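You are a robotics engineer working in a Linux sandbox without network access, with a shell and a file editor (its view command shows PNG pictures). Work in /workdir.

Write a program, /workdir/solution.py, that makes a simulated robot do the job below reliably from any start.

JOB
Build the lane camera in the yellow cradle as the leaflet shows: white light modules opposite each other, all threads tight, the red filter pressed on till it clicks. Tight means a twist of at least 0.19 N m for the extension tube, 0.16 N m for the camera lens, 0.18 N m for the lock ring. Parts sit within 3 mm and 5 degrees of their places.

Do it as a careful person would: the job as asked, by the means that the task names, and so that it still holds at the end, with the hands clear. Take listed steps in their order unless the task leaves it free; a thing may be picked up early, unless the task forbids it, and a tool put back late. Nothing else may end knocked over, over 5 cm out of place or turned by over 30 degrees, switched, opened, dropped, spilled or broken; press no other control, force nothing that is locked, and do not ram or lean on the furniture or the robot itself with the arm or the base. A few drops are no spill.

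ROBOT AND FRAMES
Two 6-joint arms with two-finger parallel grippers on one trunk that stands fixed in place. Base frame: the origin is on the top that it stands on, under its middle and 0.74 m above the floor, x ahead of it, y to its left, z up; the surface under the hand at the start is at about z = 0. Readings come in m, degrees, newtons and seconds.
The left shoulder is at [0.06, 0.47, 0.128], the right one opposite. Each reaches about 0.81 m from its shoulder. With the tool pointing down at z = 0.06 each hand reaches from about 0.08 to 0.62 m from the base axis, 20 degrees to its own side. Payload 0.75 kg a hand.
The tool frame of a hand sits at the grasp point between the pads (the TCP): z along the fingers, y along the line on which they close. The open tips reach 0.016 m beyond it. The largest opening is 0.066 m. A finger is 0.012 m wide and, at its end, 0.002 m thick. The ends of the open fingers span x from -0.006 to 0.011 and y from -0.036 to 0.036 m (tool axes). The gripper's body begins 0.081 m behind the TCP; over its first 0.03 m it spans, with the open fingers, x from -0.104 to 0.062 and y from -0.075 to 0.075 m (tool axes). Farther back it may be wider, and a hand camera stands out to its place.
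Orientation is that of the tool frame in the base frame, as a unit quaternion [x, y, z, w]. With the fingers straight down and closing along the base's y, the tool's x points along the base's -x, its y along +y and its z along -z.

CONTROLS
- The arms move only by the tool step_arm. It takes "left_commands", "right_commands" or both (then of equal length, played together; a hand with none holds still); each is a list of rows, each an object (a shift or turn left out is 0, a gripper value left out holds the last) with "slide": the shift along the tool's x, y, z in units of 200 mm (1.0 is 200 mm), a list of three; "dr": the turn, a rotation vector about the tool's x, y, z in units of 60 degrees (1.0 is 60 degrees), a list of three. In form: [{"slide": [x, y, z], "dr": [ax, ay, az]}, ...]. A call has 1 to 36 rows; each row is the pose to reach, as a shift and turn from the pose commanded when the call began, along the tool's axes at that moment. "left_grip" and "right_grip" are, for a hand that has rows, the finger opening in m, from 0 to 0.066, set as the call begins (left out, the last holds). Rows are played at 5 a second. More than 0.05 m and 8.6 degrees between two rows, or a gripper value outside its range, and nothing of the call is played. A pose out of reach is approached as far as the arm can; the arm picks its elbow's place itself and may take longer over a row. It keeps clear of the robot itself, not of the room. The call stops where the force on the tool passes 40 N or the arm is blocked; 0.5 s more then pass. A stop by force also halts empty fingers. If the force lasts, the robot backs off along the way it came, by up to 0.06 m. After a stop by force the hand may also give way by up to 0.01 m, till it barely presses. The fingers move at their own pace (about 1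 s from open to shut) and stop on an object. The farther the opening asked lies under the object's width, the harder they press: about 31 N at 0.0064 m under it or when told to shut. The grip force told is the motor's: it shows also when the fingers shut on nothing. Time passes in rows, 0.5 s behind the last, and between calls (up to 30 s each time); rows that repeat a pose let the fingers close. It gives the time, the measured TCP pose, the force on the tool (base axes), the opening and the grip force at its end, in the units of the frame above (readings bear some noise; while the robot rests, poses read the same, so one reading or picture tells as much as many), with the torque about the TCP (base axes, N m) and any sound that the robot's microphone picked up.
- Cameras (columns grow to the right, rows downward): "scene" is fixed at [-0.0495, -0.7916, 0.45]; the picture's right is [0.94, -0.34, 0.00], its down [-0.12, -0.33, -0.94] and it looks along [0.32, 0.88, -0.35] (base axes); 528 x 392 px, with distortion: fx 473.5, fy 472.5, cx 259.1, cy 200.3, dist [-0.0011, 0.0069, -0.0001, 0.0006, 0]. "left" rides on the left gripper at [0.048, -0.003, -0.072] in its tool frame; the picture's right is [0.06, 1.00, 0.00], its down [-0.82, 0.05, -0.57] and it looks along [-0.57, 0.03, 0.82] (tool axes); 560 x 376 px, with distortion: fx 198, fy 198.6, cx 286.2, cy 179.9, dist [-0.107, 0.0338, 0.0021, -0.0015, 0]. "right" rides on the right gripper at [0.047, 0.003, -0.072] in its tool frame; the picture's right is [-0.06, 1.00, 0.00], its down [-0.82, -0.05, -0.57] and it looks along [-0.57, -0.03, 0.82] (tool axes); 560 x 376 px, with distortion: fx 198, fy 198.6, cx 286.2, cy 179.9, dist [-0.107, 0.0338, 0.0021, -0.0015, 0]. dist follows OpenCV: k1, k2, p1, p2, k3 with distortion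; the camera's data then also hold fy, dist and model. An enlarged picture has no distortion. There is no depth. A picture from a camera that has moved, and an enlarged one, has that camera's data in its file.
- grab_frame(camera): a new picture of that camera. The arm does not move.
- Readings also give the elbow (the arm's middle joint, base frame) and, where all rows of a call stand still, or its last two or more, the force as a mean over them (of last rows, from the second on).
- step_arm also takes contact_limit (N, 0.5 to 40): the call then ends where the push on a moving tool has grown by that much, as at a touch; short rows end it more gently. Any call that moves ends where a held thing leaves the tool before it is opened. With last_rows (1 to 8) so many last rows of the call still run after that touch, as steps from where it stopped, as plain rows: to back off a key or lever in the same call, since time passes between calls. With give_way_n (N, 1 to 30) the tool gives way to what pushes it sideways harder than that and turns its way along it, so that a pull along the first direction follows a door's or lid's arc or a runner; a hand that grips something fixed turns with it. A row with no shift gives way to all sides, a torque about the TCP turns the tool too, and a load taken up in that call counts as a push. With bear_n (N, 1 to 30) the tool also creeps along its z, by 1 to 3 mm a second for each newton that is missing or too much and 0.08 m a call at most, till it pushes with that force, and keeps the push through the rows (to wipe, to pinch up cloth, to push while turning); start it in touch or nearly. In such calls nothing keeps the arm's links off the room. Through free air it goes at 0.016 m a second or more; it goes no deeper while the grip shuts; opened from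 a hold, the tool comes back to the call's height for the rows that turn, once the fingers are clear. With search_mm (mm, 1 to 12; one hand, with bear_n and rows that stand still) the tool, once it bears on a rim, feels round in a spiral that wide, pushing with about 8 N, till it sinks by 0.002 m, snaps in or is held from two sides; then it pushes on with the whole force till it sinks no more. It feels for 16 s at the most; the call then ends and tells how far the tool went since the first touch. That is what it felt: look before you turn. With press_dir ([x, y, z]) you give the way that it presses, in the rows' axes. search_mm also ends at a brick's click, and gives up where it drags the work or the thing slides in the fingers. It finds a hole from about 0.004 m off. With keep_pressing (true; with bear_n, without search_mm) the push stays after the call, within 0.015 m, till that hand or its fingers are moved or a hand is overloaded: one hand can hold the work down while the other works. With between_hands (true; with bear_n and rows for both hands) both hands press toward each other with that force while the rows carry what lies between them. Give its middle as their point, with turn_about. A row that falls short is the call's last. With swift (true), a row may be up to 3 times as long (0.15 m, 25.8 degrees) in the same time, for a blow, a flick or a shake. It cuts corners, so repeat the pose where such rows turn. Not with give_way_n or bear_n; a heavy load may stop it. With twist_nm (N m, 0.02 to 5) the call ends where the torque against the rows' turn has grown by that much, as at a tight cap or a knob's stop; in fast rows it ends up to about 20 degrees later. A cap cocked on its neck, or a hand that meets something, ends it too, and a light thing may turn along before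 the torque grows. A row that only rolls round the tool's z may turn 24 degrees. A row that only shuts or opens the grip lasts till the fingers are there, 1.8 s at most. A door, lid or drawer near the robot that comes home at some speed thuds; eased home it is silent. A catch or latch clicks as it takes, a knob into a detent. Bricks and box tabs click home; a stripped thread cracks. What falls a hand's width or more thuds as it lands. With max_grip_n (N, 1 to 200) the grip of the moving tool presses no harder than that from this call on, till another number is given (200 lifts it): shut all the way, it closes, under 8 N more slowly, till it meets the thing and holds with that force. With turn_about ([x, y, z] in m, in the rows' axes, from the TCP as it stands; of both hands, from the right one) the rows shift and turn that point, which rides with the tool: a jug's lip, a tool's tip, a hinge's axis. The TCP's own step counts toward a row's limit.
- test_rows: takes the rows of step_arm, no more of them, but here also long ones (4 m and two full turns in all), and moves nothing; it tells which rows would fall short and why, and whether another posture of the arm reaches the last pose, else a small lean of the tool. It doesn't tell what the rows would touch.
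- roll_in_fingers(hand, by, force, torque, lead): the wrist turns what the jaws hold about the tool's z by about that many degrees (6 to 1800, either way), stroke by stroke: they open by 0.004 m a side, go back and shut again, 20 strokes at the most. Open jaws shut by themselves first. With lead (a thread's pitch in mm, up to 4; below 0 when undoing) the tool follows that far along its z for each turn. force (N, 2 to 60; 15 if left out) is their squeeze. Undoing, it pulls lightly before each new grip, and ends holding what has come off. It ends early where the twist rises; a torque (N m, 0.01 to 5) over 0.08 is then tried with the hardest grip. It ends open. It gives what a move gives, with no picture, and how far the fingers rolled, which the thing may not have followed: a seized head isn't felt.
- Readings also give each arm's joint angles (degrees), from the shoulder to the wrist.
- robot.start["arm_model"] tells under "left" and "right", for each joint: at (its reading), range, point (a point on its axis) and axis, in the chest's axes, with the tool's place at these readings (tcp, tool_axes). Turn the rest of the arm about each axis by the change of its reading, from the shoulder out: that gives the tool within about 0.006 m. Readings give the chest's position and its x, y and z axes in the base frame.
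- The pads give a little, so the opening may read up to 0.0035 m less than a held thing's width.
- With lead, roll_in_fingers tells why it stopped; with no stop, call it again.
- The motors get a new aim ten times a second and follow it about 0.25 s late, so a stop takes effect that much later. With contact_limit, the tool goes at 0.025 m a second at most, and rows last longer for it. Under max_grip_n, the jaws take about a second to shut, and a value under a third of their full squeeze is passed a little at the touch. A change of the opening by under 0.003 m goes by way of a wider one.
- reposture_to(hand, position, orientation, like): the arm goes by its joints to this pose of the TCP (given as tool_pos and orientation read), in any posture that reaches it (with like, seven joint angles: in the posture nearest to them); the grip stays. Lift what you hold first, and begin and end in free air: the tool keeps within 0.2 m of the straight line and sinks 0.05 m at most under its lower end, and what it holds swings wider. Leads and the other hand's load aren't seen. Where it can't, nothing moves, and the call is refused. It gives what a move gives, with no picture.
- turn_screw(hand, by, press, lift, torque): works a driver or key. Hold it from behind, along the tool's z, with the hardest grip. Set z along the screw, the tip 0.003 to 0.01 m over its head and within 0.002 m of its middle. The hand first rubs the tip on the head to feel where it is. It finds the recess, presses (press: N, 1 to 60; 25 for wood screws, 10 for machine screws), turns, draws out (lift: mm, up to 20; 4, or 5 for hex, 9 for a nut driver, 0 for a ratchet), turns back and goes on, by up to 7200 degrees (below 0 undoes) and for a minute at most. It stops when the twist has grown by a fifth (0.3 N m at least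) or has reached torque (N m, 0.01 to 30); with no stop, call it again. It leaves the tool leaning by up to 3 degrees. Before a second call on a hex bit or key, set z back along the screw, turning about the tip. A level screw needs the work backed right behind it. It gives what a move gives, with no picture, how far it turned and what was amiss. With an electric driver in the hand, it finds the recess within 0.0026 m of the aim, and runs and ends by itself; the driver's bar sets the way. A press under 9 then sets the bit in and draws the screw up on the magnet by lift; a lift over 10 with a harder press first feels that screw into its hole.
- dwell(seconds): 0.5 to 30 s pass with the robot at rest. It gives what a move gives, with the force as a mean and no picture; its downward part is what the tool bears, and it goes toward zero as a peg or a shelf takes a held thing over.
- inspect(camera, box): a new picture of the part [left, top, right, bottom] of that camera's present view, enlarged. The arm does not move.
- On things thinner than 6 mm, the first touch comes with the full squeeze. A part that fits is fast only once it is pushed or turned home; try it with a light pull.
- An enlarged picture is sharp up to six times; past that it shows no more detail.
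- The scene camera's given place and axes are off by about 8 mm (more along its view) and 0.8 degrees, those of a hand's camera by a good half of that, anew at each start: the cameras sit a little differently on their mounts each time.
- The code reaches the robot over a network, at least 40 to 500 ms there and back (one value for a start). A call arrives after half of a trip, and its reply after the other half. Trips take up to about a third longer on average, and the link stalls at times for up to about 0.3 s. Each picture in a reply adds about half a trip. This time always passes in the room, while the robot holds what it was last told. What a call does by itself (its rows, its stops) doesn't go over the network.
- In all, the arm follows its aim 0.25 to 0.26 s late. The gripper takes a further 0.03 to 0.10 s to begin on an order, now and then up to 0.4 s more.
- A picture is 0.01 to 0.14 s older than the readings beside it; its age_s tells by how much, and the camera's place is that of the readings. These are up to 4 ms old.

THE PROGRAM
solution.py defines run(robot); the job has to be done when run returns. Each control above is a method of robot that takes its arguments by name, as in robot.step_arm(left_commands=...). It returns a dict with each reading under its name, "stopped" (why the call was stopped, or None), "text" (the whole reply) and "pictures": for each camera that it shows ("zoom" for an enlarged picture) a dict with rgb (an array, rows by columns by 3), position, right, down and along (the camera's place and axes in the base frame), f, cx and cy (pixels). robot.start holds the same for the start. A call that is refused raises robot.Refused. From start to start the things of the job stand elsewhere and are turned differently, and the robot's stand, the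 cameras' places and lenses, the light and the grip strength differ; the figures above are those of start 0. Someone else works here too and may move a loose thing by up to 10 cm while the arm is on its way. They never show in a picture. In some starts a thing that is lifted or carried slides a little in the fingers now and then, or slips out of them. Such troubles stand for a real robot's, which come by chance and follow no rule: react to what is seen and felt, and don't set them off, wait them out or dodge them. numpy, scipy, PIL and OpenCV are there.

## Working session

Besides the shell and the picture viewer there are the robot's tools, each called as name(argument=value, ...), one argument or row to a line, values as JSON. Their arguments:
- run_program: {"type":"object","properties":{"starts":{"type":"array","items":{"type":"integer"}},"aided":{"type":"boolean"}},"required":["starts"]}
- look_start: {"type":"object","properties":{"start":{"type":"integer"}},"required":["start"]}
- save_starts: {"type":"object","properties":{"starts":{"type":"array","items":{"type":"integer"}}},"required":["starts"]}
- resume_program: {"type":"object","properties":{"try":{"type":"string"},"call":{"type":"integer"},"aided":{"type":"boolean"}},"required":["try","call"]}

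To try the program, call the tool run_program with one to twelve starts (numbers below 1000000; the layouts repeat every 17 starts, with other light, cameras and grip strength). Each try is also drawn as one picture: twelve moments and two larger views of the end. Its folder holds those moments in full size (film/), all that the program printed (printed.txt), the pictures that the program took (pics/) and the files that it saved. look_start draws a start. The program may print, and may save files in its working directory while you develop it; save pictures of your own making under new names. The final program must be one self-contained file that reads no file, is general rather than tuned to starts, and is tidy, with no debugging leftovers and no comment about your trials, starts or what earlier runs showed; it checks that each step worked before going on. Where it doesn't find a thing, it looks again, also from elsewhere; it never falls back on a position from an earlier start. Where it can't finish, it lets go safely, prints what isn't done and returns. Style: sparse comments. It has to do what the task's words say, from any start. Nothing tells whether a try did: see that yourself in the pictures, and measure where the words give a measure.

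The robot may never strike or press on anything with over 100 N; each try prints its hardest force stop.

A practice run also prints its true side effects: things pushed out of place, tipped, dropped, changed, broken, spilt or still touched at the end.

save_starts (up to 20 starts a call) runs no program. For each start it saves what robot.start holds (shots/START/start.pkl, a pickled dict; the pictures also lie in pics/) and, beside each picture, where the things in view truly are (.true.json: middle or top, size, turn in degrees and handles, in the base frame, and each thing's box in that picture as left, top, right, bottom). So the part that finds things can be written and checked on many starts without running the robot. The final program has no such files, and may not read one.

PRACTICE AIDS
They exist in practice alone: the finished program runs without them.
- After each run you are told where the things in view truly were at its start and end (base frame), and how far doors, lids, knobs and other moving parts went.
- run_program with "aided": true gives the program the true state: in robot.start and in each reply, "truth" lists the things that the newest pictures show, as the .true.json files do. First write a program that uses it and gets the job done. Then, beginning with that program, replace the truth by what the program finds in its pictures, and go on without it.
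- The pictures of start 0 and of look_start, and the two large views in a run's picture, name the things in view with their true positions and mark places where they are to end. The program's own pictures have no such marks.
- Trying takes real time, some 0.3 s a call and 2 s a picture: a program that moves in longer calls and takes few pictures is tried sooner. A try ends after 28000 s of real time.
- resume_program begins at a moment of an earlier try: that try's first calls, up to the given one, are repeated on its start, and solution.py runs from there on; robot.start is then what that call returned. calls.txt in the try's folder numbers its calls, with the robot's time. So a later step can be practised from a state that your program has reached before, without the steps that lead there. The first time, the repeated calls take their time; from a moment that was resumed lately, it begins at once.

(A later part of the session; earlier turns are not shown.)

```bash
cd /workdir; cat src/g_spot.py src/h_bench.py
```

```text
def tints(view):
    """Redness, yellowness and lightness of each pixel, on a log scale."""
    c = np.log(cv2.GaussianBlur(view.rgb.astype(np.float32), (0, 0), 0.8) + 6)
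    return np.dstack([c[..., 0] - c[..., 1], c[..., 1] - c[..., 2], c.mean(2)])


def bench_tint(view):
    """The commonest tint of the bench before the robot."""
    uv = view.project(np.array([(x, y, 0) for x in np.arange(0.08, 0.42, 0.005) for y in np.arange(-0.4, 0.4, 0.005)]))
    found = view.at(tints(view), uv[view.sees(uv)])
    return np.median(found[found[:, 2] > np.median(found[:, 2]) - 0.5], axis=0)


def colours(view, wood):
    """Masks of the bare bench and of a few plain colours."""
    tint = tints(view)
    red, yellow, light = np.moveaxis(tint, 2, 0)

    def like(reference, slack):
        d = tint - reference
        return (np.hypot(d[..., 0] / 0.06, d[..., 1] / 0.09) < slack) & (d[..., 2] > -0.65 * slack) & view.clear
    first = like(wood, 1.3).astype(np.float32)
    size = (int(view.f[0] / 8) * 2 + 1,) * 2
    local = (cv2.blur(tint * first[..., None], size) + 0.05 * wood) / (cv2.blur(first, size)[..., None] + 0.05)
    return dict(bare=like(local, 1.0), red=red > 0.42, yellow=(yellow > 0.5) & (red < 0.42),
                blue=(red < -0.15) & (yellow < -0.15), dark=light < wood[2] - 0.8,
                pale=(light > wood[2] - 0.3) & (red < 0.1) & (yellow < 0.15))


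def blobs(view, masks):
    """Pixel outlines of whatever stands on the bench, could be one of the things, and isn't known yet."""
    square, background = np.ones((3, 3), np.uint8), masks['bare'] | masks['part'] | masks['plate']
    inside = cv2.erode(np.pad(view.clear[1:-1, 1:-1], 1).astype(np.uint8), square, iterations=2) > 0

    def split(mask):
        mask = cv2.morphologyEx(mask.astype(np.uint8), cv2.MORPH_CLOSE, square)
        labels, n = ndimage.label(cv2.morphologyEx(mask, cv2.MORPH_OPEN, square))
        for k in range(1, n + 1):
            if (labels == k).sum() > 20:
                yield labels == k

    def outline(mask):
        rim = (cv2.dilate(mask.astype(np.uint8), square, iterations=2) > 0) & ~mask
        uv = cv2.convexHull(np.argwhere(mask)[:, ::-1].astype(np.int32))[:, 0].astype(float)
        X = view.on_plane(uv, 0.01)
        x, y, _ = X.mean(0)
        width = np.linalg.norm(X[:, None] - X, axis=2).max()
        apart = background[rim].mean() > 0.35 and inside[rim].mean() > 0.7
        near = 0 < x < 0.66 and abs(y) < 0.66 and trunk(X).min() > -0.01
        return [(width, uv)] if apart and near and 0.012 < width < 0.27 else []
    found = []
    for mask in split(inside & ~background):
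        found += outline(mask) or [blob for part in split(mask & ~masks['pale']) for blob in outline(part)]
    return [uv for _, uv in sorted(found, key=lambda blob: -blob[0])]


def rests(kind, p):
    """The ways in which a thing may rest at p, each as a list of poses."""
    shape = SHAPES[kind]
    step = max(2.5 * MM / shape.radius, 0.12)
    ways = [[frame(p, rotz(a)) for a in (np.arange(0, 2 * np.pi / shape.fold, step) if shape.fold else [0])]]
    if kind in ('body', 'tube', 'lens', 'red', 'white', 'filter'):
        lying = frame(PARTS[kind].half * MM * UP, expm([0, np.pi / 2, 0])) @ frame(-shape.middle)
        ways.append([frame(p, rotz(a)) @ lying for a in np.arange(0, 2 * np.pi, step)])
    return ways


def rest_sigma(T, flat=True):
    """How far a thing that rests at about T may be from there; flat if it has the bare bench to itself."""
    if abs(T[2, 2]) < 0.7:
        return spread((20, 20, 4), (5, 5, 10))
    return spread((20, 20, 0.2), (0.3, 0.3, 10)) if flat else spread((20, 20, 4), (4, 4, 10))


def appearance(view, masks, shape, T):
    """The share of each mask on a shape at T and just round it, and how much of the shape is in view."""
    X, eye, back = apply(T, shape.points), view.T[:3, 3], inv(T)
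    scale = view.scale(X.mean(0))
    rim = view.hull(X, 5 * MM * scale + 1) & ~view.hull(X, 2 * MM * scale + 1) & view.clear
    uv = np.argwhere(view.hull(X) & view.clear)[:, ::-1].astype(float)
    if len(uv) < 30 or not rim.any():
        return dict.fromkeys(masks, 0.0), dict.fromkeys(masks, 0.0), 0.0
    uv = uv[::len(uv) // 500 + 1]
    solid = shape.hides(apply(back, eye + view.rays(uv)), apply(back, eye))
    uv = uv[solid] if solid.sum() > 10 else uv
    return ({name: view.at(mask, uv).mean() for name, mask in masks.items()},
            {name: mask[rim].mean() for name, mask in masks.items()}, view.sees(view.project(X)).mean())


# A colour that each thing shows, and its least share.
TELLTALES = {'cradle': ('yellow', 0.1), 'body': ('blue', 0.15), 'lens': ('dark', 0.35), 'ring': ('yellow', 0.25),
             'filter': ('red', 0.08), 'red': ('red', 0.12), 'white': ('pale', 0.2)}


def identify(view, masks, outline, S, others, flat):
    """The thing that best explains what is new within outline: its score, kind, and rough and fitted poses."""
    width = np.linalg.norm(outline[:, None] - outline, axis=2).max()
    p = (outline.min(0) + outline.max(0)) / 2 * [1, 1, 0]
    new = view.hull(outline, 3) & view.clear & ~masks['bare'] & ~masks['part']
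    area = view.scale(p) ** -2
    tried = []
    for kind, shape in SHAPES.items():
        colour, least = TELLTALES.get(kind, (None, 0))
        size = shape.radius ** 2
        if shape.radius > 0.8 * width + 0.006 or new.sum() * area < 0.6 * size \
                or colour and (new & masks[colour]).sum() * area < least * size \
                or kind not in PARTS and any(shape is other for other, _ in others):
            continue
        grain = max(MM, shape.radius / 20)
        for poses in rests(kind, p):
            score, rough = search(view, shape, poses, max(width / 2 - 0.5 * shape.radius, 0) + 0.012, (), grain, new)
            tried.append((score, kind, rough, grain))
    best = (0.0, None, None, None)
    for _, kind, rough, grain in sorted(tried, key=lambda t: -t[0] * (1 + 8 * SHAPES[t[1]].radius))[:6]:
        prior = S + np.diag(rest_sigma(rough, kind not in PARTS or flat(rough[:3, 3])) ** 2)
        T, _, met = fit(view, SHAPES[kind], rough, rough, prior, others, grain)
        on, rim, whole = appearance(view, masks, SHAPES[kind], T)
        colour, least = TELLTALES.get(kind, ('bare', 0))
        if on[colour] < least or kind in ('white', 'tube') and max(on['red'], on['blue']) > 0.05:
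            continue
        plain = not upright(T) and kind in ('white', 'tube')
        apart = (rim['bare'] / 0.85) ** 2 if plain else min(rim['bare'] + rim['part'] + rim['plate'], 1) / 0.6
        score = met * np.prod(np.minimum([(1 - on['bare']) / 0.6, (1 - on['part']) / 0.6, apart, whole / 0.7], 1))
        score *= (1 if upright(T) else 0.9) * (1.35 if kind == 'lens' else 1.25 if kind == 'body' and upright(T) else 1)
        if score > best[0]:
            best = (score, kind, rough, T)
    return best


class Clutter:
    """Whatever else stands on the bench, carved from pictures that show the bare bench past it."""
    CELL, CORNER, COUNT = 0.005, np.array([0.02, -0.66, 0.0]), (140, 265, 60)

    def __init__(self, sights, known):
        self.grid = grid = np.moveaxis(np.indices(self.COUNT[:2] + (1,)), 0, -1)[:, :, 0] * self.CELL + self.CORNER
        unknown = (self.away(known) > 0.012) & (trunk(grid.reshape(-1, 3)).reshape(self.COUNT[:2]) > 0.03)
        blocked, height = unknown.copy(), np.zeros(self.COUNT[:2])
        for z in np.arange(0, 0.275, 0.01):
            X = grid[blocked] + z * UP
            free, shown = np.zeros((2, len(X)))
            for view, bare in sights:
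                uv = view.project(X)
                ok = view.sees(uv) & ((X - view.T[:3, 3]) @ view.T[:3, 2] > 0.05)
                free += ok & view.at(bare, uv)
                shown += ok
            blocked[blocked] = (free < np.where(shown > 3, 2, 1)) & ((shown > 0) | (z < 0.1))
            if z == 0:
                blocked = ndimage.binary_opening(blocked, np.ones((2, 2)))
                footprint = ndimage.binary_closing(np.pad(blocked, 3, 'edge'), np.ones((5, 5)))[3:-3, 3:-3] & unknown
            height[blocked] = z + 0.01
        self.height = self.slope_leaflets(ndimage.maximum_filter(height, 7) * footprint, grid)
        self.erase(known)

    def away(self, known):
        return np.min([known(self.grid.reshape(-1, 3) + z * UP) for z in (0.003, 0.015)], axis=0).reshape(self.COUNT[:2])

    def erase(self, known):
        """Drop what is no more than known things and their shadows."""
        away = self.away(known)
        labels, n = ndimage.label((self.height > 0) & (away > 0.01))
        self.height *= np.r_[False, ndimage.maximum(away, labels, np.arange(1, n + 1)) > 0.035][labels]
        solid = self.height[..., None] > np.arange(self.COUNT[2]) * self.CELL
        self.gaps = ndimage.distance_transform_edt(~solid) * self.CELL - self.CELL / 2

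    def slope_leaflets(self, height, grid):
        """Tall things with a long straight foot that faces the robot are leaflets, which lean back from it."""
        foot = grid[1:][(height[1:] > 0) & (height[:-1] == 0) & (grid[1:, :, 0] > 0.35)]
        backs = np.array([rotz(a)[:, 0] for a in np.radians(np.arange(-30, 30.1, 0.5))])
        sloped = height.copy()
        for _ in range(4 if len(foot) else 0):
            offsets = backs @ foot.T
            inliers = np.abs(offsets[:, :, None] - offsets[:, None, :]) < 0.004
            k, i = np.unravel_index(inliers.sum(2).argmax(), offsets.shape)
            line, foot = foot[inliers[k, i]], foot[np.abs(offsets[k] - offsets[k, i]) > 0.01]
            line = line[np.argsort(line[:, 1])]
            for run in np.split(line, np.flatnonzero(np.diff(line[:, 1]) > 0.08) + 1):
                s, d = (grid - run[0]) @ np.cross(UP, backs[k]), (grid - run.mean(0)) @ backs[k]
                front = (s > -0.03) & (s < np.linalg.norm(run[-1] - run[0]) + 0.03) & (d > -0.01) & (d < 0.1) & (height > 0)
                if len(run) * self.CELL > 0.2 and (height[front] > 0.15).mean() > 0.6:
                    sloped[front] = np.minimum(sloped, 2.8 * np.maximum(d, 0.005))[front]
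            if not len(foot):
                break
        return sloped

    def __call__(self, X):
        cells = (X - self.CORNER) / self.CELL
        outside = np.linalg.norm(cells - cells.clip(0, np.array(self.COUNT) - 1), axis=1) * self.CELL
        return np.hypot(ndimage.map_coordinates(self.gaps, cells.T, order=1, mode='nearest').clip(0), outside)


# x, y, z, yaw and pitch of the left tool, from which its camera covers its half of the bench.
SURVEY = [(0.25, 0.05, 0.27, -80, 0), (0.30, 0.14, 0.28, -95, 0), (0.28, 0.27, 0.29, -85, 0), (0.30, 0.41, 0.29, -95, 0),
          (0.20, 0.18, 0.22, 10, 0), (0.33, 0.22, 0.22, -170, -8)]
SECOND_SURVEY = [(0.15, 0.10, 0.24, -20, -12), (0.36, 0.12, 0.22, -10, 5), (0.38, 0.33, 0.24, 0, 10),
                 (0.20, 0.36, 0.22, -160, 0), (0.30, 0.40, 0.27, 75, 10), (0.30, 0.03, 0.17, -90, 10)]


class Bench:
    """The arms and what they know of the things before them."""

    def __init__(self, robot):
        self.robot, self.world = robot, World()
        self.arms = [Arm(robot, side, self.world) for side in ('left', 'right')]
        self.clutter, self.parked, self.wood, self.strange = None, set(), {}, []

    def of(self, kind):
        return [item for item in self.world.items if item.kind == kind]

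    def missing(self):
        return [item for item in self.world.items if item.lost and 'holder' not in item.kind]

    def room(self, without=(), extra=()):
        solids = [(i.shape, i.T) for i in self.world.known() if i.holder not in self.arms and i not in without]
        return Room(solids + list(extra), [trunk, self.clutter] if self.clutter else [trunk])

    def travel(self, arm, T):
        q = arm.posture(T, 0)
        if q is None:
            raise Retry('out of reach')
        corners, lack = route(arm, q, self.room(), 0.0 if arm.held else 0.12)
        self.parked.discard(arm)
        arm.follow(arm.spaced(corners, 0.03))
        return lack

    def rise_clear(self, arm):
        """Lift the empty hand till its fingers are free to open and shut."""
        room, q = self.room(), arm.q
        for _ in range(8):
            if min(room.gap(arm, q, hand_cloud(width)) for width in (0.0, 0.033, 0.066)) > 0.004:
                break
            q = raised(arm, q, arm.pose(q)[2, 3] + 0.015)
        if q is not arm.q:
            arm.follow(arm.spaced([q], 0.02))

    def park(self, arm):
        if arm not in self.parked:
            self.travel(arm, down([0.24, 0.88 * arm.shoulder[1], 0.24], 0))
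            self.parked.add(arm)

    def take_turn(self, arm):
        for other in self.arms:
            if other is not arm:
                self.park(other)

    def look(self, arm, items=(), margin=0.0):
        """Take a picture of the items, or a whole one, and learn from every known thing in it."""
        view = arm.look(np.vstack([item.points() for item in items]) if items else None, margin)
        rest = [i for i in self.world.known() if i not in items and (i.holder is arm or i.holder not in self.arms)
                and np.linalg.norm(i.p - view.T[:3, 3]) < 0.5]
        rest.sort(key=lambda i: -i.shape.radius * (0.5 if 'holder' in i.kind else 1))
        return view, {item: self.world.see(arm, view, item) for item in list(items) + rest}

    def covered(self, view):
        """Masks of the pixels that known holders and other known things cover."""
        masks = {name: np.zeros((view.h, view.w), bool) for name in ('plate', 'part')}
        for item in self.world.known():
            masks['plate' if 'holder' in item.kind else 'part'] |= view.hull(item.points(), 3 * MM * view.scale(item.p) + 1)
        return masks

    def flat(self, p):
        """Whether a part at p is too far from the holders and the cradle to lean on them."""
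        return all(i.shape.distance(apply(inv(i.T), p[None] * [1, 1, 0]))[0] > 0.025
                   for i in self.world.known() if i.kind not in PARTS)

    def examine(self, arm, outline):
        """Look closely at something unknown, and take in the missing things that it proves to be."""
        view = arm.look(np.vstack([outline + d for d in ((0.01, 0.01, -0.01), (-0.01, -0.01, 0))]))
        masks, p = colours(view, self.wood[arm]), outline.mean(0)
        self.strange.append(p)
        while self.missing():
            S = self.world.doubt(arm, view, frame(p), 0)[1]
            score, kind, rough, T = identify(view, {**masks, **self.covered(view)}, outline, S, self.world.near(p), self.flat)
            item = next((i for i in self.of(kind) if i.lost), None)
            if score < 0.55 or item is None:
                return
            self.world.assign(item, rough, rest_sigma(rough, kind not in PARTS or self.flat(rough[:3, 3])))
            if self.world.see(arm, view, item, T, 0.4) < 0.4:
                item.lost = True
                return

    def scan(self, arm):
        """Take a whole picture; note what has gone from its place and examine what is new."""
        view, met = self.look(arm)
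        if arm not in self.wood:
            self.wood[arm] = bench_tint(view)
        masks = colours(view, self.wood[arm])
        for item in met:
            if item.kind in PARTS and item.holder is None and met[item] < 0.4:
                on, _, whole = appearance(view, masks, item.shape, item.T)
                item.lost = whole > 0.9 and (on['bare'] > 0.85 or not upright(item.T))
        for uv in blobs(view, {**masks, **self.covered(view)}):
            view.T = arm.camera()
            outline = view.on_plane(uv, 0.01)
            tried = sum(np.linalg.norm(outline.mean(0) - p) < 0.03 for p in self.strange)
            if self.missing() and tried < 2:
                self.examine(arm, outline)
        return view, masks['bare']

    def visit(self, arm, T):
        """Bring the empty hand to T, if there is room for it there. Tells whether it went."""
        q = arm.posture(T)
        if q is None or self.room().gap(arm, q, hand_cloud(0.066)) < 0.012:
            return False
        self.take_turn(arm)
        self.travel(arm, T)
        if arm not in self.wood:
            arm.find_fingers()
        if arm.width < 0.06:
            arm.grip(0.066, 2)
        return True

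    def survey(self, poses, until_found=True):
        """Scan from the poses with each arm in turn. Gives the pictures, for a map of the bench."""
        sights = []
        self.strange.clear()
        for arm in sorted(self.arms, key=lambda a: a in self.parked):
            side = np.sign(arm.shoulder[1])
            for x, y, z, yaw, pitch in poses:
                T = down([x, side * y, z], side * np.radians(yaw), np.radians(pitch))
                if (self.missing() or not until_found) and self.visit(arm, T):
                    sights.append((arm, arm.q, *self.scan(arm)))
        return sights

    def explore(self):
        sights = self.survey(SURVEY, False) + self.survey(SECOND_SURVEY)
        for arm, q, view, _ in sights:
            view.T = arm.pose(q) @ arm.mount()
        self.clutter = Clutter([(view, ndimage.binary_opening(bare, np.ones((5, 5)))) for _, _, view, bare in sights],
                               self.room().aside)

    def seek(self, item):
        """Look for a thing round the place where it was last known to be, and then everywhere."""
        p = item.p
        for turn in (0, 90, 180, -90) if p.any() else ():
            self.strange.clear()
            for arm in sorted(self.arms, key=lambda a: np.linalg.norm(a.shoulder - p) + 0.15 * (a in self.parked)):
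                outward = unit((p - arm.shoulder) * [1, 1, 0])
                places = [p * [1, 1, 0] - back * outward + z * UP for back in np.arange(0, 0.2, 0.04) for z in (0.22, 0.28)]
                if item.lost and any(self.visit(arm, down(at, bearing(outward) + np.radians(turn))) for at in places):
                    self.scan(arm)
                    break
        for poses in (SURVEY, SECOND_SURVEY):
            self.survey(poses)
        self.clutter.erase(Room([(i.shape, i.T) for i in self.world.known()], [trunk]).aside)
```

```bash
cd /workdir; cat src/i_hands.py src/j_job.py
```

```text
Hold = namedtuple('Hold', 'cost arm yaw pitch')
YAWS = np.radians(np.arange(0, 360, 15))
TIPPING = (-45, -40, 45, 51)  # pitches towards a lying part's foot, from which the hand can stand it up


def thinned(points, apart, count):
    """The first few of the points that keep apart from each other."""
    kept = []
    for p in points:
        if len(kept) < count and all(np.linalg.norm(p - k) > apart for k in kept):
            kept.append(p)
    return kept


class Hands(Bench):
    """Taking parts up and setting them down."""

    def holds(self, kind, T, room, pitches, arms=None):
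        """The best way for each arm and pitch to take hold of a part at T, best first."""
        found = []
        for pitch in np.radians(pitches):
            yaws = YAWS
            if kind == 'body' and upright(T):
                yaws = bearing(T[:3, 0]) + np.arange(4) * np.pi / 2
            elif not upright(T):
                yaws = bearing(T[:3, 2]) + np.array([np.pi * (pitch > 0)] if pitches is TIPPING else [0, np.pi])
            for arm in arms or self.arms:
                way = stance(arm, {yaw: hold_pose(kind, T, yaw, pitch) for yaw in yaws}, kind, room, headroom(kind, T))
                found += [Hold(way[0], arm, way[1], pitch)] if way else []
        return sorted(found, key=lambda h: h.cost)

    def spots(self, item, room, takers):
        """Free places on the bench for the part, the roomiest within the takers' reach first."""
        X = np.array([(x, y, 0) for x in np.arange(0.1, 0.5, 0.015) for y in np.arange(-0.36, 0.46, 0.015)])
        size = np.linalg.norm(item.shape.points[:, :2], axis=1).max() if upright(item.T) else 0.05
        free = room.aside(X + 0.008 * UP) - size
        tall = room.aside(X + 0.115 * UP)
        reach = np.min([np.linalg.norm((X - arm.shoulder)[:, :2], axis=1) for arm in takers], axis=0)
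        cost = 4 * np.exp(-free / 0.015) + 4 * np.exp((0.06 - tall) / 0.025) + np.exp((reach - 0.56) / 0.015) \
            + np.exp((0.3 - reach) / 0.02) + np.linalg.norm(X - item.p, axis=1)
        order = np.argsort(cost)
        return X[order[(free[order] > 0.015) & (reach[order] < 0.585)]]

    def sight(self, arm, item, sigma, also=()):
        """Measure a part that may have shifted by sigma, or by more on a second look. Tells whether it was seen."""
        for wider in (1, 2.5):
            self.world.loosen(item, wider * sigma)
            if self.look(arm, [item, *also], 0.008 * (wider - 1))[1][item] >= SEEN:
                return True
        return False

    def pick(self, item, hold):
        arm, kind, part = hold.arm, item.kind, PARTS[item.kind]
        rise = headroom(kind, item.T)

        def goal(height=0.0):
            return frame(height * UP) @ hold_pose(kind, item.T, hold.yaw, hold.pitch)

        def check(sigma):
            if not self.sight(arm, item, sigma):
                item.lost = True
                raise Retry(f'the {part.name} is not where it was')
        self.take_turn(arm)
        self.rise_clear(arm)
        arm.grip(opening(kind))
        self.travel(arm, goal(rise + 0.03 * arm.reaches(goal(rise + 0.03))))
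        check(spread((4, 4, 0.3), (0.3, 0.3, 5)) if upright(item.T) else spread((4, 4, 2), 4))
        if not stance(arm, {0: goal()}, kind, self.room([item]), rise):
            raise Retry(f'the {part.name} needs another hold')
        for height in (rise, 0.008):
            arm.settle(goal(height), tries=1)
            check(spread((0.7, 0.7, 0.1), 0.2))
        arm.settle(goal(), 0.8 * MM)
        self.close_on(arm, kind, 200)
        local = inv(arm.pose()) @ item.T
        local[1, 3] -= apply(local, part.waist * MM * UP)[1]
        self.world.assign(item, local, spread((1, 0.3, 0.5), 0.7), holder=arm)
        arm.held = item
        arm.shift((0.02 + (part.entry * MM if item.p[2] > 0.05 else 0)) * UP)
        self.check_hold(arm)

    def close_on(self, arm, kind, force):
        arm.grip(0.0, 3, max_grip_n=force)
        if not -5 < arm.width / MM - 2 * PARTS[kind].half < 2.5:
            arm.grip(opening(kind), 2, max_grip_n=200)
            raise Retry(f'the fingers did not close on the {PARTS[kind].name}')

    def check_hold(self, arm, also=()):
        """See how the part sits in the fingers now."""
        if not self.sight(arm, arm.held, spread((1.5, 0.15, 1.5), (0.5, 3, 0.7)), also):
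            raise Retry(f'the {PARTS[arm.held.kind].name} has shifted in the fingers')

    def release(self, arm):
        item, arm.held = arm.held, None
        self.world.assign(item, item.T, spread(0.5, (0.7, 0.7, 2)), item.rows())
        arm.grip(opening(item.kind), 3, max_grip_n=200)

    def set_down(self, arm, foot, yaw, axis=UP):
        item = arm.held
        self.travel(arm, carry_pose(item.local, foot + 0.02 * UP, yaw, axis))
        self.look(arm)
        self.sight(arm, item, spread((1.5, 0.15, 1.5), (0.5, 3, 0.7)))
        arm.settle(carry_pose(item.local, foot + 0.006 * UP, yaw, axis), 2 * MM, 2)
        arm.shift(-0.016 * UP, step=0.002, contact_limit=5)
        self.release(arm)
        arm.shift(headroom(item.kind, item.T) * UP)
        self.world.assign(item, item.T, spread((1, 1, 0.5), 1), item.rows())
        item.lost = not self.sight(arm, item, spread((1.5, 1.5, 0.5), 2))

    def put_aside(self, arm):
        """Set what the hand holds down on the nearest free place."""
        item, room = arm.held, self.room()
        lying = not upright(item.T)
        axis = unit(item.T[:3, 2] * [1, 1, 0]) if lying else UP
        offset = (PARTS[item.kind].half * UP - PARTS[item.kind].waist * axis) * MM * lying
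        for spot in thinned(self.spots(item, room, [arm]), 0.03, 40):
            way = stance(arm, {yaw: carry_pose(item.local, spot + offset, yaw, axis) for yaw in YAWS}, item.kind, room, 0.04)
            if way:
                return self.set_down(arm, spot + offset, way[1], axis)
        raise Impossible(f'there is no room to put the {PARTS[item.kind].name} down')

    def relocate(self, item, takers, later=None):
        """Stand the part upright where one of the takers can lift it straight, in the room as it will be later."""
        kind, room = item.kind, self.room([item])
        later = later or room
        rise, spots = headroom(kind, np.eye(4)), self.spots(item, later, takers)
        for hold in self.holds(kind, item.T, room, (0, 15, 30, 45, -15, -30, -45) if upright(item.T) else TIPPING):
            local = inv(hold_pose(kind, item.T, hold.yaw, hold.pitch)) @ item.T
            near = np.linalg.norm((spots - hold.arm.shoulder)[:, :2], axis=1) < 0.585 + 0.19 * abs(local[0, 2])
            for spot in thinned(spots[near], 0.03, 16):
                way = stance(hold.arm, {yaw: carry_pose(local, spot, yaw) for yaw in YAWS}, kind, room, rise)
                if way and self.holds(kind, frame(spot, rotz(way[1])), later, [0], takers):
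                    self.pick(item, hold)
                    return self.set_down(hold.arm, spot, way[1])
        if upright(item.T):
            raise Impossible(f'there is no room to hand the {PARTS[kind].name} over')
        self.lay_ready(item, room)

    def lay_ready(self, item, room):
        """Move a lying part to where, and turn it so that, a hand can tip it onto its foot."""
        kind, part = item.kind, PARTS[item.kind]
        for hold in self.holds(kind, item.T, room, (0, 20, -20, 35, -35, 50)):
            local, options = inv(hold_pose(kind, item.T, hold.yaw, hold.pitch)) @ item.T, []
            for spot in thinned(self.spots(item, room, [hold.arm]), 0.05, 10):
                for yaw in YAWS[::2]:
                    axis = rotz(yaw)[:, 0]
                    foot = spot + (part.half * UP - part.waist * axis) * MM
                    way = stance(hold.arm, {0: carry_pose(local, foot, yaw + np.pi * (local[0, 2] > 0), axis)}, kind, room, 0.04)
                    after = way and self.holds(kind, frame(foot, align(UP, axis)), room, TIPPING)
                    if after:
                        options.append((way[0] + after[0].cost + 2 / len(after), foot, yaw + np.pi * (local[0, 2] > 0), axis))
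            if options:
                self.pick(item, hold)
                return self.set_down(hold.arm, *cheapest(options)[1:])
        raise Impossible(f'there is no room to stand the {part.name} up')


TIME_LIMIT = 3000


class Job(Hands):
    """Building the camera, part by part."""

    def __init__(self, robot):
        super().__init__(robot)
        self.pockets, self.done = {}, []

    def seat(self, kind, pocket=None):
        """Where the part belongs, by what is known of the part under it."""
        part = PARTS[kind]
        x, y = (0, 0) if pocket is None else POCKETS[pocket]
        return self.of(part.base)[0].T @ frame(np.array([x, y, part.seat]) * MM)

    def misfit(self, item, pocket):
        """How far the part is beside and above its seat in mm, and its tilt in degrees."""
        T = inv(self.seat(item.kind, pocket)) @ item.T
        return np.hypot(*T[:2, 3]) / MM, T[2, 3] / MM, np.degrees(np.arccos(min(T[2, 2], 1)))

    def open_pockets(self, kind):
        if kind not in COLOURS:
            return [None]
        whites = [k for k, colour in self.pockets.items() if colour == 'white']
        if kind == 'white' and whites:
            return [(whites[0] + 3) % 6]
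        return [k for k in range(6) if k not in self.pockets]

    def fittings(self, kind, room):
        """For each arm that can, the best way to fit the part: {arm: (cost, (yaw, pocket))}."""
        poses, rise = {}, max(PARTS[kind].entry * MM + 0.012, headroom(kind, np.eye(4)))
        for pocket in self.open_pockets(kind):
            T, yaws = self.seat(kind, pocket), YAWS
            if kind == 'body':
                yaws = bearing(T[:3, 0]) + np.arange(4) * np.pi / 2
            elif pocket is not None:
                yaws = bearing(T[:3, 0]) + pocket * np.pi / 3 + np.array([0, np.pi])
            poses.update({(yaw, pocket): hold_pose(kind, T, yaw, 0) for yaw in yaws})
        ways = {arm: stance(arm, poses, kind, room, rise) for arm in self.arms}
        return {arm: way for arm, way in ways.items() if way}

    def make_room(self):
        """Move what the growing stack would bar the hands from."""
        places, stack = {'cradle': self.of('cradle')[0].T}, []
        top = down(apply(places['cradle'], 0.19 * UP), 0)
        takers = [arm for arm in self.arms if arm.stretch(top) < 0.6] or self.arms
        for kind, part in PARTS.items():
            gone = [item for k in places for item in self.of(k) if k in PARTS]
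            for item in self.of(kind) if stack else ():
                if not item.lost and upright(item.T) and np.hypot(*(item.p - top[:3, 3])[:2]) < 0.2:
                    now, later = ((self.holds(kind, item.T, room, (0, 15, -15, 30, -30)) + [Hold(9, *3 * [None])])[0].cost
                                  for room in (self.room([item]), self.room([item] + gone, stack)))
                    if later > max(now + 0.5, 1.2):
                        with suppress(Impossible):
                            self.relocate(item, takers, self.room([item], stack))
            places[kind] = places[part.base] @ frame(part.seat * MM * UP)
            stack.append((SHAPES[kind], places[kind]))

    def fetch(self, kind):
        """Take up a part of this kind with a hand that can fit it. Gives the hand, its yaw and the pocket."""
        for _ in range(4):
            loose = [i for i in self.of(kind) if not i.fitted and not i.lost]
            if not loose:
                raise Retry(f'no {PARTS[kind].name} is to be seen')
            ways = self.fittings(kind, self.room(loose))
            if not ways:
                raise Impossible(f'no hand reaches the place of the {PARTS[kind].name}')
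            best = cheapest((h.cost + ways[h.arm][0] + 0.3 * (h.arm in self.parked), item, h) for item in loose
                            if upright(item.T) for h in self.holds(kind, item.T, self.room([item]), [0], list(ways)))
            if best:
                self.pick(*best[1:])
                return best[2].arm, *ways[best[2].arm][1]
            self.relocate(max(loose, key=lambda i: i.T[2, 2]), list(ways))
        raise Retry(f'the {PARTS[kind].name} is still out of reach')

    def insert(self, arm, yaw, pocket):
        """Bring the held part over its seat and slide it in as far as it goes by itself."""
        item = arm.held
        part = PARTS[item.kind]
        base, entry = self.of(part.base)[0], part.entry * MM

        def goal(rise, aside=(0, 0)):
            T, heading = self.seat(item.kind, pocket), yaw
            if item.kind == 'body':
                heading += wrap(bearing(T[:3, 0]) - bearing((carry_pose(item.local, UP, yaw) @ item.local)[:3, 0]), np.pi / 2)
            return carry_pose(item.local, apply(T, np.r_[aside, rise]), heading, T[:3, 2])
        self.travel(arm, goal(entry + (0.025 if arm.reaches(goal(entry + 0.025)) else 0.012)))
        for under in self.world.known():
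            if under.fitted:
                self.world.loosen(under, spread(np.r_[1, 1, 0] * PARTS[under.kind].play, (0.03, 0.03, 1.5)))
        self.world.loosen(item, spread((1.5, 0.15, 1.5), (0.5, 3, 0.7)))
        self.look(arm)
        self.check_hold(arm, [base])
        arm.settle(goal(entry + 0.008), tries=1)
        for aside in np.array([(0, 0), (0, 0), (1, 0), (-0.5, 0.87), (-0.5, -0.87)]) * 0.8 * MM:
            self.check_hold(arm, [base])
            arm.settle(goal(entry + 0.003, aside), 0.5 * MM, 2)
            self.look(arm, [item, base])
            arm.settle(goal(entry + 0.003, aside), 0.45 * MM, 5, again=False)
            if self.slide(arm, pocket):
                return
            arm.shift((entry + 0.006 - self.misfit(item, pocket)[1] * MM) * UP, step=0.004)
        raise Retry(f'the {part.name} does not go in')

    def slide(self, arm, pocket):
        """Lower the held part till it bears. Tells whether it went in."""
        item = arm.held
        part = PARTS[item.kind]
        left = self.misfit(item, pocket)[1]
        touched = arm.shift(-min(left - part.fast + 5, 14) * MM * UP, step=0.0015, contact_limit=5)
        for _ in range(4):
            left = self.misfit(item, pocket)[1]
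            if touched and (left < part.fast + 2 or left > part.entry - 2.5):
                break
            touched = arm.shift(-(left - part.fast + 6) * MM * UP, step=0.003, contact_limit=7)
        self.check_hold(arm, [self.of(part.base)[0]])
        beside, left, _ = self.misfit(item, pocket)
        return beside < 2.5 and left < max(part.fast + 2.5, part.entry - 15, (part.entry + 1) * (part.fast > 0))

    def screw(self, arm, item, yaw):
        """Run the thread down in light strokes of the wrist, and tighten it till it holds the twist twice over."""
        kind, part = item.kind, PARTS[item.kind]
        base, sense = self.of(part.base)[0], arm.sense()
        self.release(arm)
        if not self.sight(arm, item, spread((0.5, 0.5, 1), 0.7), [base]) or self.misfit(item, None)[0] > 3:
            raise Retry(f'the {part.name} does not stand in its thread')
        first, last = self.stroke(arm, hold_pose(kind, self.seat(kind), yaw, 0))
        turned, stops = 0.0, 0
        for _ in range(30):
            if (last - arm.q[5]) * sense < np.radians(40):
                arm.roll((first - arm.q[5]) * sense, np.radians(22))
            T = self.seat(kind) @ frame(part.fast * max(1 - turned / THREAD, 0) * MM * UP)
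            arm.settle(hold_pose(kind, T, bearing(-arm.pose()[:3, 0]), 0), 1.2 * MM, 2, again=False)
            self.close_on(arm, kind, 200 if stops else 15)
            before = arm.q[5]
            if stops:
                stopped = arm.roll(np.radians(36), np.radians(2), twist_nm=self.torque(kind))
            else:
                stopped = arm.roll((last - before) * sense, np.radians(12), twist_nm=0.08)
            arm.grip(opening(kind), 2, max_grip_n=200)
            turned += (arm.q[5] - before) * sense
            stops = stops + 1 if stopped else 0
            if stops == 3:
                return turned
            if turned > 2.5 * THREAD:
                break
        raise Retry(f'the thread of the {part.name} does not take')

    def torque(self, kind):
        return 1.35 * TIGHT[kind]

    def stroke(self, arm, T):
        """The readings of the last joint between which the hand can turn at T, in the order that tightens."""
        q = arm.solve(T)[0]
        room = self.room([i for i in self.world.known() if np.hypot(*(i.p - T[:3, 3])[:2]) < 0.045])
        ends = []
        for way in (-arm.sense(), arm.sense()):
            end = q[5]
            while way * end < np.radians(145) and room.gap(arm, np.r_[q[:5], end + way * 0.15], hand_cloud(0.066)) > 0:
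                end += way * 0.15
            ends.append(end)
        if abs(ends[1] - ends[0]) < np.radians(60):
            raise Retry('the hand has no room to turn')
        return ends

    def press(self, arm, item):
        """Press the filter on till it clicks."""
        for force in (10, 15, 20):
            arm.play([arm.q] * 10, bear_n=force)
            if 'click' in arm.reply['text']:
                return
        raise Retry('the filter does not click')

    def confirm(self, arm, item, pocket):
        """Draw the hand back, see that the part sits on its seat, and take it as fitted."""
        kind, part = item.kind, PARTS[item.kind]
        base = self.of(part.base)[0]
        if part.fast:
            self.world.assign(item, self.seat(kind), spread(0.5, 0.5), lever(item.p - base.p) @ base.rows())
        arm.shift(min(headroom(kind, item.T), 0.04) * UP)
        if not self.sight(arm, item, spread((0.7, 0.7, 0.7 + 0.6 * abs(self.misfit(item, pocket)[1])), 1), [base]):
            item.lost = True
            raise Retry(f'the {part.name} is not on its seat')
        beside, above, tilt = self.misfit(item, pocket)
        if beside > 2.5 or abs(above) > 3 or tilt > 4.5:
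            raise Retry(f'the {part.name} sits askew')
        local = inv(base.T) @ self.seat(kind, pocket)
        local[:3, :3] = rotz(bearing((inv(base.T) @ item.T)[:3, 0]))
        self.world.assign(item, local, spread((part.play, part.play, 0.15), (0.1, 0.1, 1.5)), holder=base)
        self.pockets[pocket] = kind

    def fit_part(self, kind):
        arm, yaw, pocket = self.fetch(kind)
        item = arm.held
        self.insert(arm, yaw, pocket)
        if kind in TIGHT:
            self.screw(arm, item, yaw)
        else:
            if kind == 'filter':
                self.press(arm, item)
            self.release(arm)
        self.confirm(arm, item, pocket)

    def recover(self):
        """Empty the hands and find what has gone missing."""
        for arm in self.arms:
            if arm.held:
                self.put_aside(arm)
        for item in self.missing():
            if item.lost:
                self.seek(item)

    def persist(self, action, *args):
        for _ in range(8):
            if max(arm.reply['clock'] for arm in self.arms) > TIME_LIMIT:
                raise Impossible('it has taken too long')
            try:
                self.recover()
                return action(*args)
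            except (Retry, self.robot.Refused) as trouble:
                print('Trying again:', trouble)
        raise Impossible('repeated tries have failed')

    def build(self):
        self.explore()
        self.persist(self.make_room)
        for kind in ORDER:
            self.persist(self.fit_part, kind)
            self.done.append(kind)

    def finish(self):
        for arm in self.arms:
            for _ in range(3):
                try:
                    if arm.held:
                        self.put_aside(arm)
                    self.park(arm)
                    break
                except (Retry, Impossible, self.robot.Refused) as trouble:
                    print('While clearing the hands:', trouble)


def run(robot):
    job = Job(robot)
    try:
        job.build()
    except (Impossible, Retry, robot.Refused) as trouble:
        print(f'Giving up: {trouble}. Not fitted:', ', '.join(PARTS[kind].name for kind in ORDER[len(job.done):]))
    else:
        print('The camera is built.')
    job.finish()
```

```bash
cd /workdir; cat dbg.py exp_job.py mk.py ed.py dev.py mv.py; cat fake.py
```

```text
import pickle, os, time
SC=np.array([1e3,1e3,1e3,57.3,57.3,57.3]); np.set_printoptions(precision=1,suppress=True,linewidth=200)
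NAMES={'camera body':'body','extension tube':'tube','camera lens':'lens','ring light housing':'housing','red light module':'red','white light module':'white','window cover':'cover','lock ring':'ring','red filter':'filter','module holder':'module holder','optics holder':'optics holder'}
LOG=[]; OUT=open('log.txt','w',buffering=1)
def log(*a): print(*a,file=OUT)
def overlay(view, items):
    im=view.rgb.copy()
    for i,(shape,T) in enumerate(items):
        X,uv,n,_=visible_edges(view,shape,T,items[:i]+items[i+1:])
        for q in uv*16: cv2.circle(im,(int(q[0]),int(q[1])),10,(0,255,0),-1,cv2.LINE_AA,4)
    return im
def pack(view): return dict(png=cv2.imencode('.png',view.rgb)[1],f=view.f,c=view.c,dist=view.dist,T=view.T.copy(),read=view.read,clear=np.packbits(view.clear),tool=view.tool,jaws=view.jaws)
class Spy:
    def __init__(s,robot): s.r=robot; s.start=robot.start; s.Refused=robot.Refused; s.truth={}; s.latest=[]; s.take(robot.start); s.pics=0; s.calls=0; s.t=0
    def take(s,r):
        if r.get('truth'): s.latest=r['truth']
        for t in r.get('truth') or []: s.truth[(t['name'],round(t['centre'][0],3),round(t['centre'][1],3))]=t
        s.t=r.get('clock') or getattr(s,'t',0)
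        return r
    def __getattr__(s,k):
        def f(**kw):
            s.pics+=k in('inspect','grab_frame'); s.calls+=1; assert s.calls<1500 and s.t<globals().get('HARD',2400),'budget'; r=s.take(getattr(s.r,k)(**kw))
            if k not in('inspect','grab_frame'):
                side='left' if 'left_commands' in kw or kw.get('hand')=='left' else 'right'
                snd=[l for l in r['text'].split('\n') if 'sound' in l or 'hear' in l or 'click' in l or 'thud' in l or 'crack' in l]
                o={a:b for a,b in kw.items() if 'commands' not in a}
                if r['stopped'] or snd or set(o)-{'left_grip','right_grip','max_grip_n'} or o.get(side+'_grip')==0:
                    log(f"    c{s.calls} t={s.t:.0f} {o} F={r[side+'_wrist_force']} Tz={r[side+'_torque'][2]} w={r[side+'_width']} g={r[side+'_gripper_force']} j6={r[side+'_joint angles'][6]}",(r['stopped'] or '')[:70],snd or '')
            return r
        return f
_identify=identify; CUR={}
def identify(view,masks,outline,S,others,floor):
    t=time.process_time(); r=_identify(view,masks,outline,S,others,floor)
    LOG.append(dict(what='id',n=CUR['n'],view=pack(view),outline=outline,S=S,others=[([k for k in SHAPES if SHAPES[k] is sh][0],T) for sh,T in others],wood=CUR['wood'],r=r,truth=CUR['spy'].latest))
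    if r[1]: log(f"   id {CUR['n']} at {outline.mean(0)[:2]*1e3} {np.linalg.norm(np.ptp(outline,axis=0))*1e3:.0f}: {r[1]} {r[0]:.2f} up={r[3][2,2]:.1f}")
    return r
_settle=Arm.settle
def settle(a,*x,**k):
    c=CUR['spy'].calls; e=_settle(a,*x,**k); log(f"    settle x{CUR['spy'].calls-c} {e*SC}"); return e
Arm.settle=settle
class DevBench:
    n=0; tag=''
    def __init__(s,robot):
        super().__init__(Spy(robot)); CUR['spy']=s.robot; CUR['n']=0
    def examine(s,arm,outline):
        s.n+=1; CUR['n']=s.n; CUR['wood']=s.wood[arm]; super().examine(arm,outline)
    def true(s,i):
        T=[t for t in s.robot.latest if NAMES.get(t['name'])==i.kind]
        if not T: return ''
        t=min(T,key=lambda t:np.linalg.norm(t['centre']-i.p)); return f" TRUE {t['centre'][:2]} z{t['foot_top_z'][0]} yaw{t['yaw']:.0f} tilt{t['tilt']}"
    def look(s,arm,items=(),*a):
        before={i:i.T if i.holder is not arm else i.local for i in items}
        view,met=super().look(arm,items,*a)
        s.n+=1; tag=s.tag
        log('  look',s.n,arm.side[0],'; '.join(f"{i.kind} {m:.2f}"+(f" {(diff(i.T if i.holder is not arm else i.local,before[i])*SC)[:5]}" if i in items else '') for i,m in met.items() if i in items or m>.3 and (i.fitted or i.holder is arm or i.kind=='cradle')),s.true(items[0]) if items else '')
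        im=overlay(view,[(i.shape,i.T) for i in met]); cv2.imwrite(f'v{s.n:03d}.jpg',im[...,::-1])
        LOG.append(dict(what='look',n=s.n,tag=tag,side=arm.side,q=arm.q,view=pack(view),tool=arm.pose(),width=arm.width,items=[(s.world.items.index(i),i.kind,i.T,i.holder is arm,m) for i,m in met.items()],sizes=dict(s.world.sizes),truth=s.robot.latest))
        return view,met
    def travel(s,arm,T):
        lack=super().travel(arm,T)
        if lack: log(f'    travel lack {lack*1e3:.0f}')
    def misfit(s,item,pocket):
        m=super().misfit(item,pocket); log('    misfit',np.array(m)); return m
    def explore(s):
        super().explore(); s.draw_map(); log({k:round(float(v)*100,1) for k,v in s.world.sizes.items()})
        pickle.dump(([(i.kind,i.T,i.lost) for i in s.world.items],s.clutter.height),open('world.pkl','wb'))
    def draw_map(s):
        h=s.clutter.height; im=cv2.applyColorMap((np.sqrt(h/.285)*255).astype(np.uint8),cv2.COLORMAP_JET); im[h==0]=255; im=cv2.resize(im,None,fx=3,fy=3,interpolation=cv2.INTER_NEAREST)
        for i in s.world.known():
            for p in((i.points()-Clutter.CORNER)/Clutter.CELL+.5)*3: cv2.circle(im,(int(p[1]),int(p[0])),0,(0,0,0))
        cv2.imwrite('map.png',im[::-1,::-1])
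    def dump(s): pickle.dump((s.robot.start,LOG),open('data.pkl','wb'))
def _wrap(name):
    def f(s,*a,**k):
        d=[f'{x.kind}{x.p*1e3}' if isinstance(x,Item) else x.side if isinstance(x,Arm) else f'{x.arm.side} cost{x.cost:.1f} yaw{np.degrees(x.yaw):.0f} pitch{np.degrees(x.pitch):.0f}' if isinstance(x,Hold) else x if isinstance(x,(str,int)) else '' for x in a]
        log(f't={s.robot.t:.0f} c{s.robot.calls} {name.upper()}',*d)
        try: return getattr(super(DevBench,s),name)(*a,**k)
        except Exception as e:
            if not hasattr(e,'told'): e.told=1; log('!!!!',name,repr(e))
            raise
    setattr(DevBench,name,f)
for _n in('pick','set_down','put_aside','relocate','insert','screw','press','confirm','seek','fit_part','finish'): _wrap(_n)

class Dev(DevBench,Job):
    tq=None
    def slide(s,arm,pocket):
        ok=super().slide(arm,pocket); k=arm.held.kind
        if not ok and k in('white','red','cover'):
            b,left,_=s.misfit(arm.held,pocket); ok=b<2.5 and left<PARTS[k].entry-3.5; log('    LENIENT',ok)
        return ok
    def confirm(s,arm,item,pocket):
        try: super().confirm(arm,item,pocket)
        except Retry:
            if item.kind in('body','tube','lens','housing'): raise
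            base=s.of(PARTS[item.kind].base)[0]; s.world.assign(item,inv(base.T)@s.seat(item.kind,pocket),spread(.5,.5),holder=base); s.pockets[pocket]=item.kind
    def press(s,arm,item):
        for f in(4,8,12,16,20,25,30):
            arm.play([arm.q]*10,bear_n=f); s.misfit(item,None); clicked='click' in arm.reply['text']; s.check_hold(arm,[s.of('lens')[0]]); s.misfit(item,None)
            if clicked: break
    def screw(s,arm,item,yaw):
        log('TURNED',np.degrees(super().screw(arm,item,yaw)))
        if item.kind=='ring':
            arm.roll(-np.radians(100),np.radians(20)) if arm.q[5]*arm.sense()>0 else None
            for tq in(.3,.36,.45,.6):
                s.close_on(arm,'ring',200); hit=arm.roll(np.radians(36),np.radians(2),twist_nm=tq); cr='crack' in arm.reply['text']; arm.grip(opening(item.kind),3)
                if not hit or cr: break
HARD=2000
Job=Dev
_run=run
def run(robot):
    try: _run(robot)
    finally: pickle.dump((robot.start,LOG),open('data.pkl','wb')); print('cpu',round(time.process_time()))
import sys,glob
src=''.join(open(f).read() for f in sorted(glob.glob('src/[a-z]_*.py')))
if len(sys.argv)>1: src+=open('dbg.py').read()+open(sys.argv[1]).read()
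open('solution.py','w').write(src); compile(src,'solution.py','exec')
import os; os.chdir('/workdir')
def sub(f,a,b,n=1):
    s=open(f).read(); assert s.count(a)>=1,(f,a); open(f,'w').write(s.replace(a,b) if n==0 else s.replace(a,b,n))
def between(f,a,b,new):
    s=open(f).read(); i=s.index(a); j=s.index(b,i) if b else len(s); open(f,'w').write(s[:i]+new+s[j:])
import pickle, glob, json, sys
for f in sorted(glob.glob('/workdir/src/[a-z]_*.py')):
    exec(compile(open(f).read(), f, 'exec'))
from mont import mont
np.set_printoptions(precision=2, suppress=True, linewidth=200)
def overlay(view, items, k=1, col=(0,255,0), img=None):
    im = cv2.resize(view.rgb, None, fx=k, fy=k, interpolation=cv2.INTER_CUBIC) if img is None else img
    for i,(shape,T) in enumerate(items):
        X,uv,n,_ = visible_edges(view, shape, T, items[:i]+items[i+1:])
        for p in uv:
            q=((p+0.5)*k-0.5)*16
            cv2.circle(im,(int(q[0]),int(q[1])),14,col,-1,cv2.LINE_AA,4)
    return im
NAMES={'camera body':'body','extension tube':'tube','camera lens':'lens','ring light housing':'housing','red light module':'red','white light module':'white','window cover':'cover','lock ring':'ring','red filter':'filter'}
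def truth_items(things):
    out={}
    for t in things:
        if t['name'] in NAMES and t['tilt']<3:
            out[(NAMES[t['name']],round(t['centre'][0],2),round(t['centre'][1],2))]=frame([*t['centre'][:2],t['foot_top_z'][0]],rotz(np.radians(t['yaw'])))
    return out
SC=np.array([1e3,1e3,1e3,57.3,57.3,57.3])

def unpack(d):
    rgb=cv2.imdecode(d['png'],1); R=d['T'][:3,:3]
    v=View(dict(rgb=rgb,f=d['f'][0],fy=d['f'][1],cx=d['c'][0],cy=d['c'][1],dist=d['dist'],position=d['T'][:3,3],right=R[:,0],down=R[:,1],along=R[:,2]))
    v.clear=np.unpackbits(d['clear'])[:v.h*v.w].reshape(v.h,v.w)>0
    return v
def lview(l):
    v=unpack(l['view']); v.tool=inv(v.T)@l['tool']; v.jaws=l['width']; return v
def looks(d): return [l for l in pickle.load(open(f'runs/{d}/data.pkl','rb'))[1] if l['what']=='look']
import cv2,sys
from mont import mont
d=sys.argv[1]; ims=[]
for a in sys.argv[2:]:
    im=cv2.imread(f'runs/{d}/v{int(a):03d}.jpg'); im=(255*(im/255.)**.7).astype('uint8'); cv2.putText(im,a,(5,20),0,.7,(0,255,255),2); ims.append(im)
mont(ims,2 if len(ims)<5 else 3,'tmp/a.png',1 if len(ims)<5 else .85,bgr=True)
# dry run of the job logic with a perfect fake robot; python3 fake.py runs/016_start2 ...
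import sys,pickle,glob,time,numpy as np
src=''.join(open(f).read() for f in sorted(glob.glob('/workdir/src/[a-z]_*.py')))
exec(compile(src,'src_all','exec'))
open('/workdir/src_all','w').write(src)
np.set_printoptions(precision=0,suppress=True,linewidth=200)
V='-v' in sys.argv
class FakeRobot:
    class Refused(Exception): pass
    def __init__(s,start): s.start=start; s.state=dict(start); s.calls=0; s.clock=0; s.turned=0; s.qs=[]
    def step_arm(s,**kw):
        side='left' if 'left_commands' in kw else 'right'; rows=kw[side+'_commands']; job=s.job
        arm=[a for a in job.arms if a.side==side][0]; s.calls+=1; assert 1<=len(rows)<=36 and s.calls<3000
        T0=arm.chain.forward(arm.q)[0]; q=arm.q; last=np.eye(4); stopped=None; text=''
        if side+'_grip' in kw:
            w=kw[side+'_grip']
            if w==0:
                tip=apply(T0,np.array([.003,0,.013])); near=sorted([(i.shape.distance(apply(inv(i.T),tip[None]))[0],i) for i in job.world.known() if i.kind in PARTS and not i.fitted],key=lambda a:-a[0]); near=[i for d,i in near if d<.002]
                w=2*PARTS[near[-1].kind].half*MM-.001 if near else 0
            s.state[side+'_width']=w
        for r in rows:
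            D=frame(np.array(r.get('slide',[0,0,0]))*.2,expm(np.array(r['dr'])*np.pi/3)); d=diff(D,last); last=D
            if np.linalg.norm(d[:3])>.05 or np.linalg.norm(d[3:])>np.radians(8.6 if 'slide' in r else 24): print('ROW TOO LONG',d*1e3)
            q,miss=arm.chain.inverse(T0@D,q); s.clock+=.2; s.qs.append(q)
            if miss>1e-3: print('MISS',miss)
            if 'twist_nm' in kw:
                s.turned+=d[5]
                if s.turned>THREAD: stopped='asked'; break
            if 'contact_limit' in kw and arm.held:
                T=arm.chain.forward(q)[0]@arm.held.local; k=arm.held.kind; s.turned=0
                on=T[2,3]>.004 and np.hypot(*(T[:3,3]-job.of('cradle')[0].p)[:2])<.045
                if (T[2,3]<job.seat(k)[2,3]+(PARTS[k].fast+1)*MM) if on else apply(T,arm.held.shape.points)[:,2].min()<.001: stopped='asked'; break
            if 'bear_n' in kw: text='click'
        T=arm.chain.forward(q)[0]; s.clock+=.9
        s.state.update({side+'_tool_pos':T[:3,3],side+'_orientation':Rot.from_matrix(T[:3,:3]).as_quat(),side+'_joint angles':np.degrees(np.insert(q,2,0)),'stopped':stopped,'text':text,'clock':s.clock})
        return dict(s.state)
Arm.FRICTION=Arm.FRICTION*0
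class Fake(Job):
    pics=0
    def explore(s):
        items,height=pickle.load(open(s.folder+'/world.pkl','rb'))
        for i,(k,T,lost) in zip(s.world.items,items):
            if not lost: s.world.assign(i,T,spread(1,1))
        c=s.clutter=Clutter.__new__(Clutter); c.grid=np.moveaxis(np.indices(c.COUNT[:2]+(1,)),0,-1)[:,:,0]*c.CELL+c.CORNER; c.height=height
        c.erase(Room([(i.shape,i.T) for i in s.world.known()],[trunk]).aside); s.wood={a:0 for a in s.arms}
    def look(s,arm,items=(),*a): s.pics+=1; return None,{i:1 for i in items}
    def seek(s,item): raise Impossible('lost '+item.kind)
    def travel(s,arm,T):
        s.robot.qs=[]; lack=super().travel(arm,T); room=s.room(); gs=[room.gap(arm,q,laden(arm)) for q in s.robot.qs]; g=min(gs)
        if g<.006: print('   gap',round(g*1e3),'lack',round(lack*1e3),arm.side,T[:3,3]*1e3,arm.held and arm.held.kind,np.array(gs)*1e3,arm.pose(s.robot.qs[np.argmin(gs)])[:3,3]*1e3)
    def pick(s,item,h):
        if V or h.pitch or h.cost>1.5: print(' pick',item.kind,item.p*1e3,h.arm.side,round(h.cost,1),np.degrees([h.yaw,h.pitch]))
        super().pick(item,h)
    def set_down(s,arm,foot,yaw,axis=UP):
        print('  down',arm.held.kind,foot*1e3,axis); super().set_down(arm,foot,yaw,axis)
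def make(folder):
    r=FakeRobot(pickle.load(open(folder+'/data.pkl','rb'))[0] if glob.glob(folder+'/data.pkl') else pickle.load(open('runs/006_start9/data.pkl','rb'))[0]); j=r.job=Fake(r); j.folder=folder; return j
if __name__=='__main__':
  for folder in [a for a in sys.argv[1:] if a[0]!='-']:
    print('=====',folder); t=time.time(); j=make(folder)
    try: j.build()
    except (Impossible,Retry) as e: print('FAIL',repr(e))
    j.finish(); print('cpu',round(time.time()-t),'calls',j.robot.calls,'clock',round(j.robot.clock),'pics',j.pics)
```

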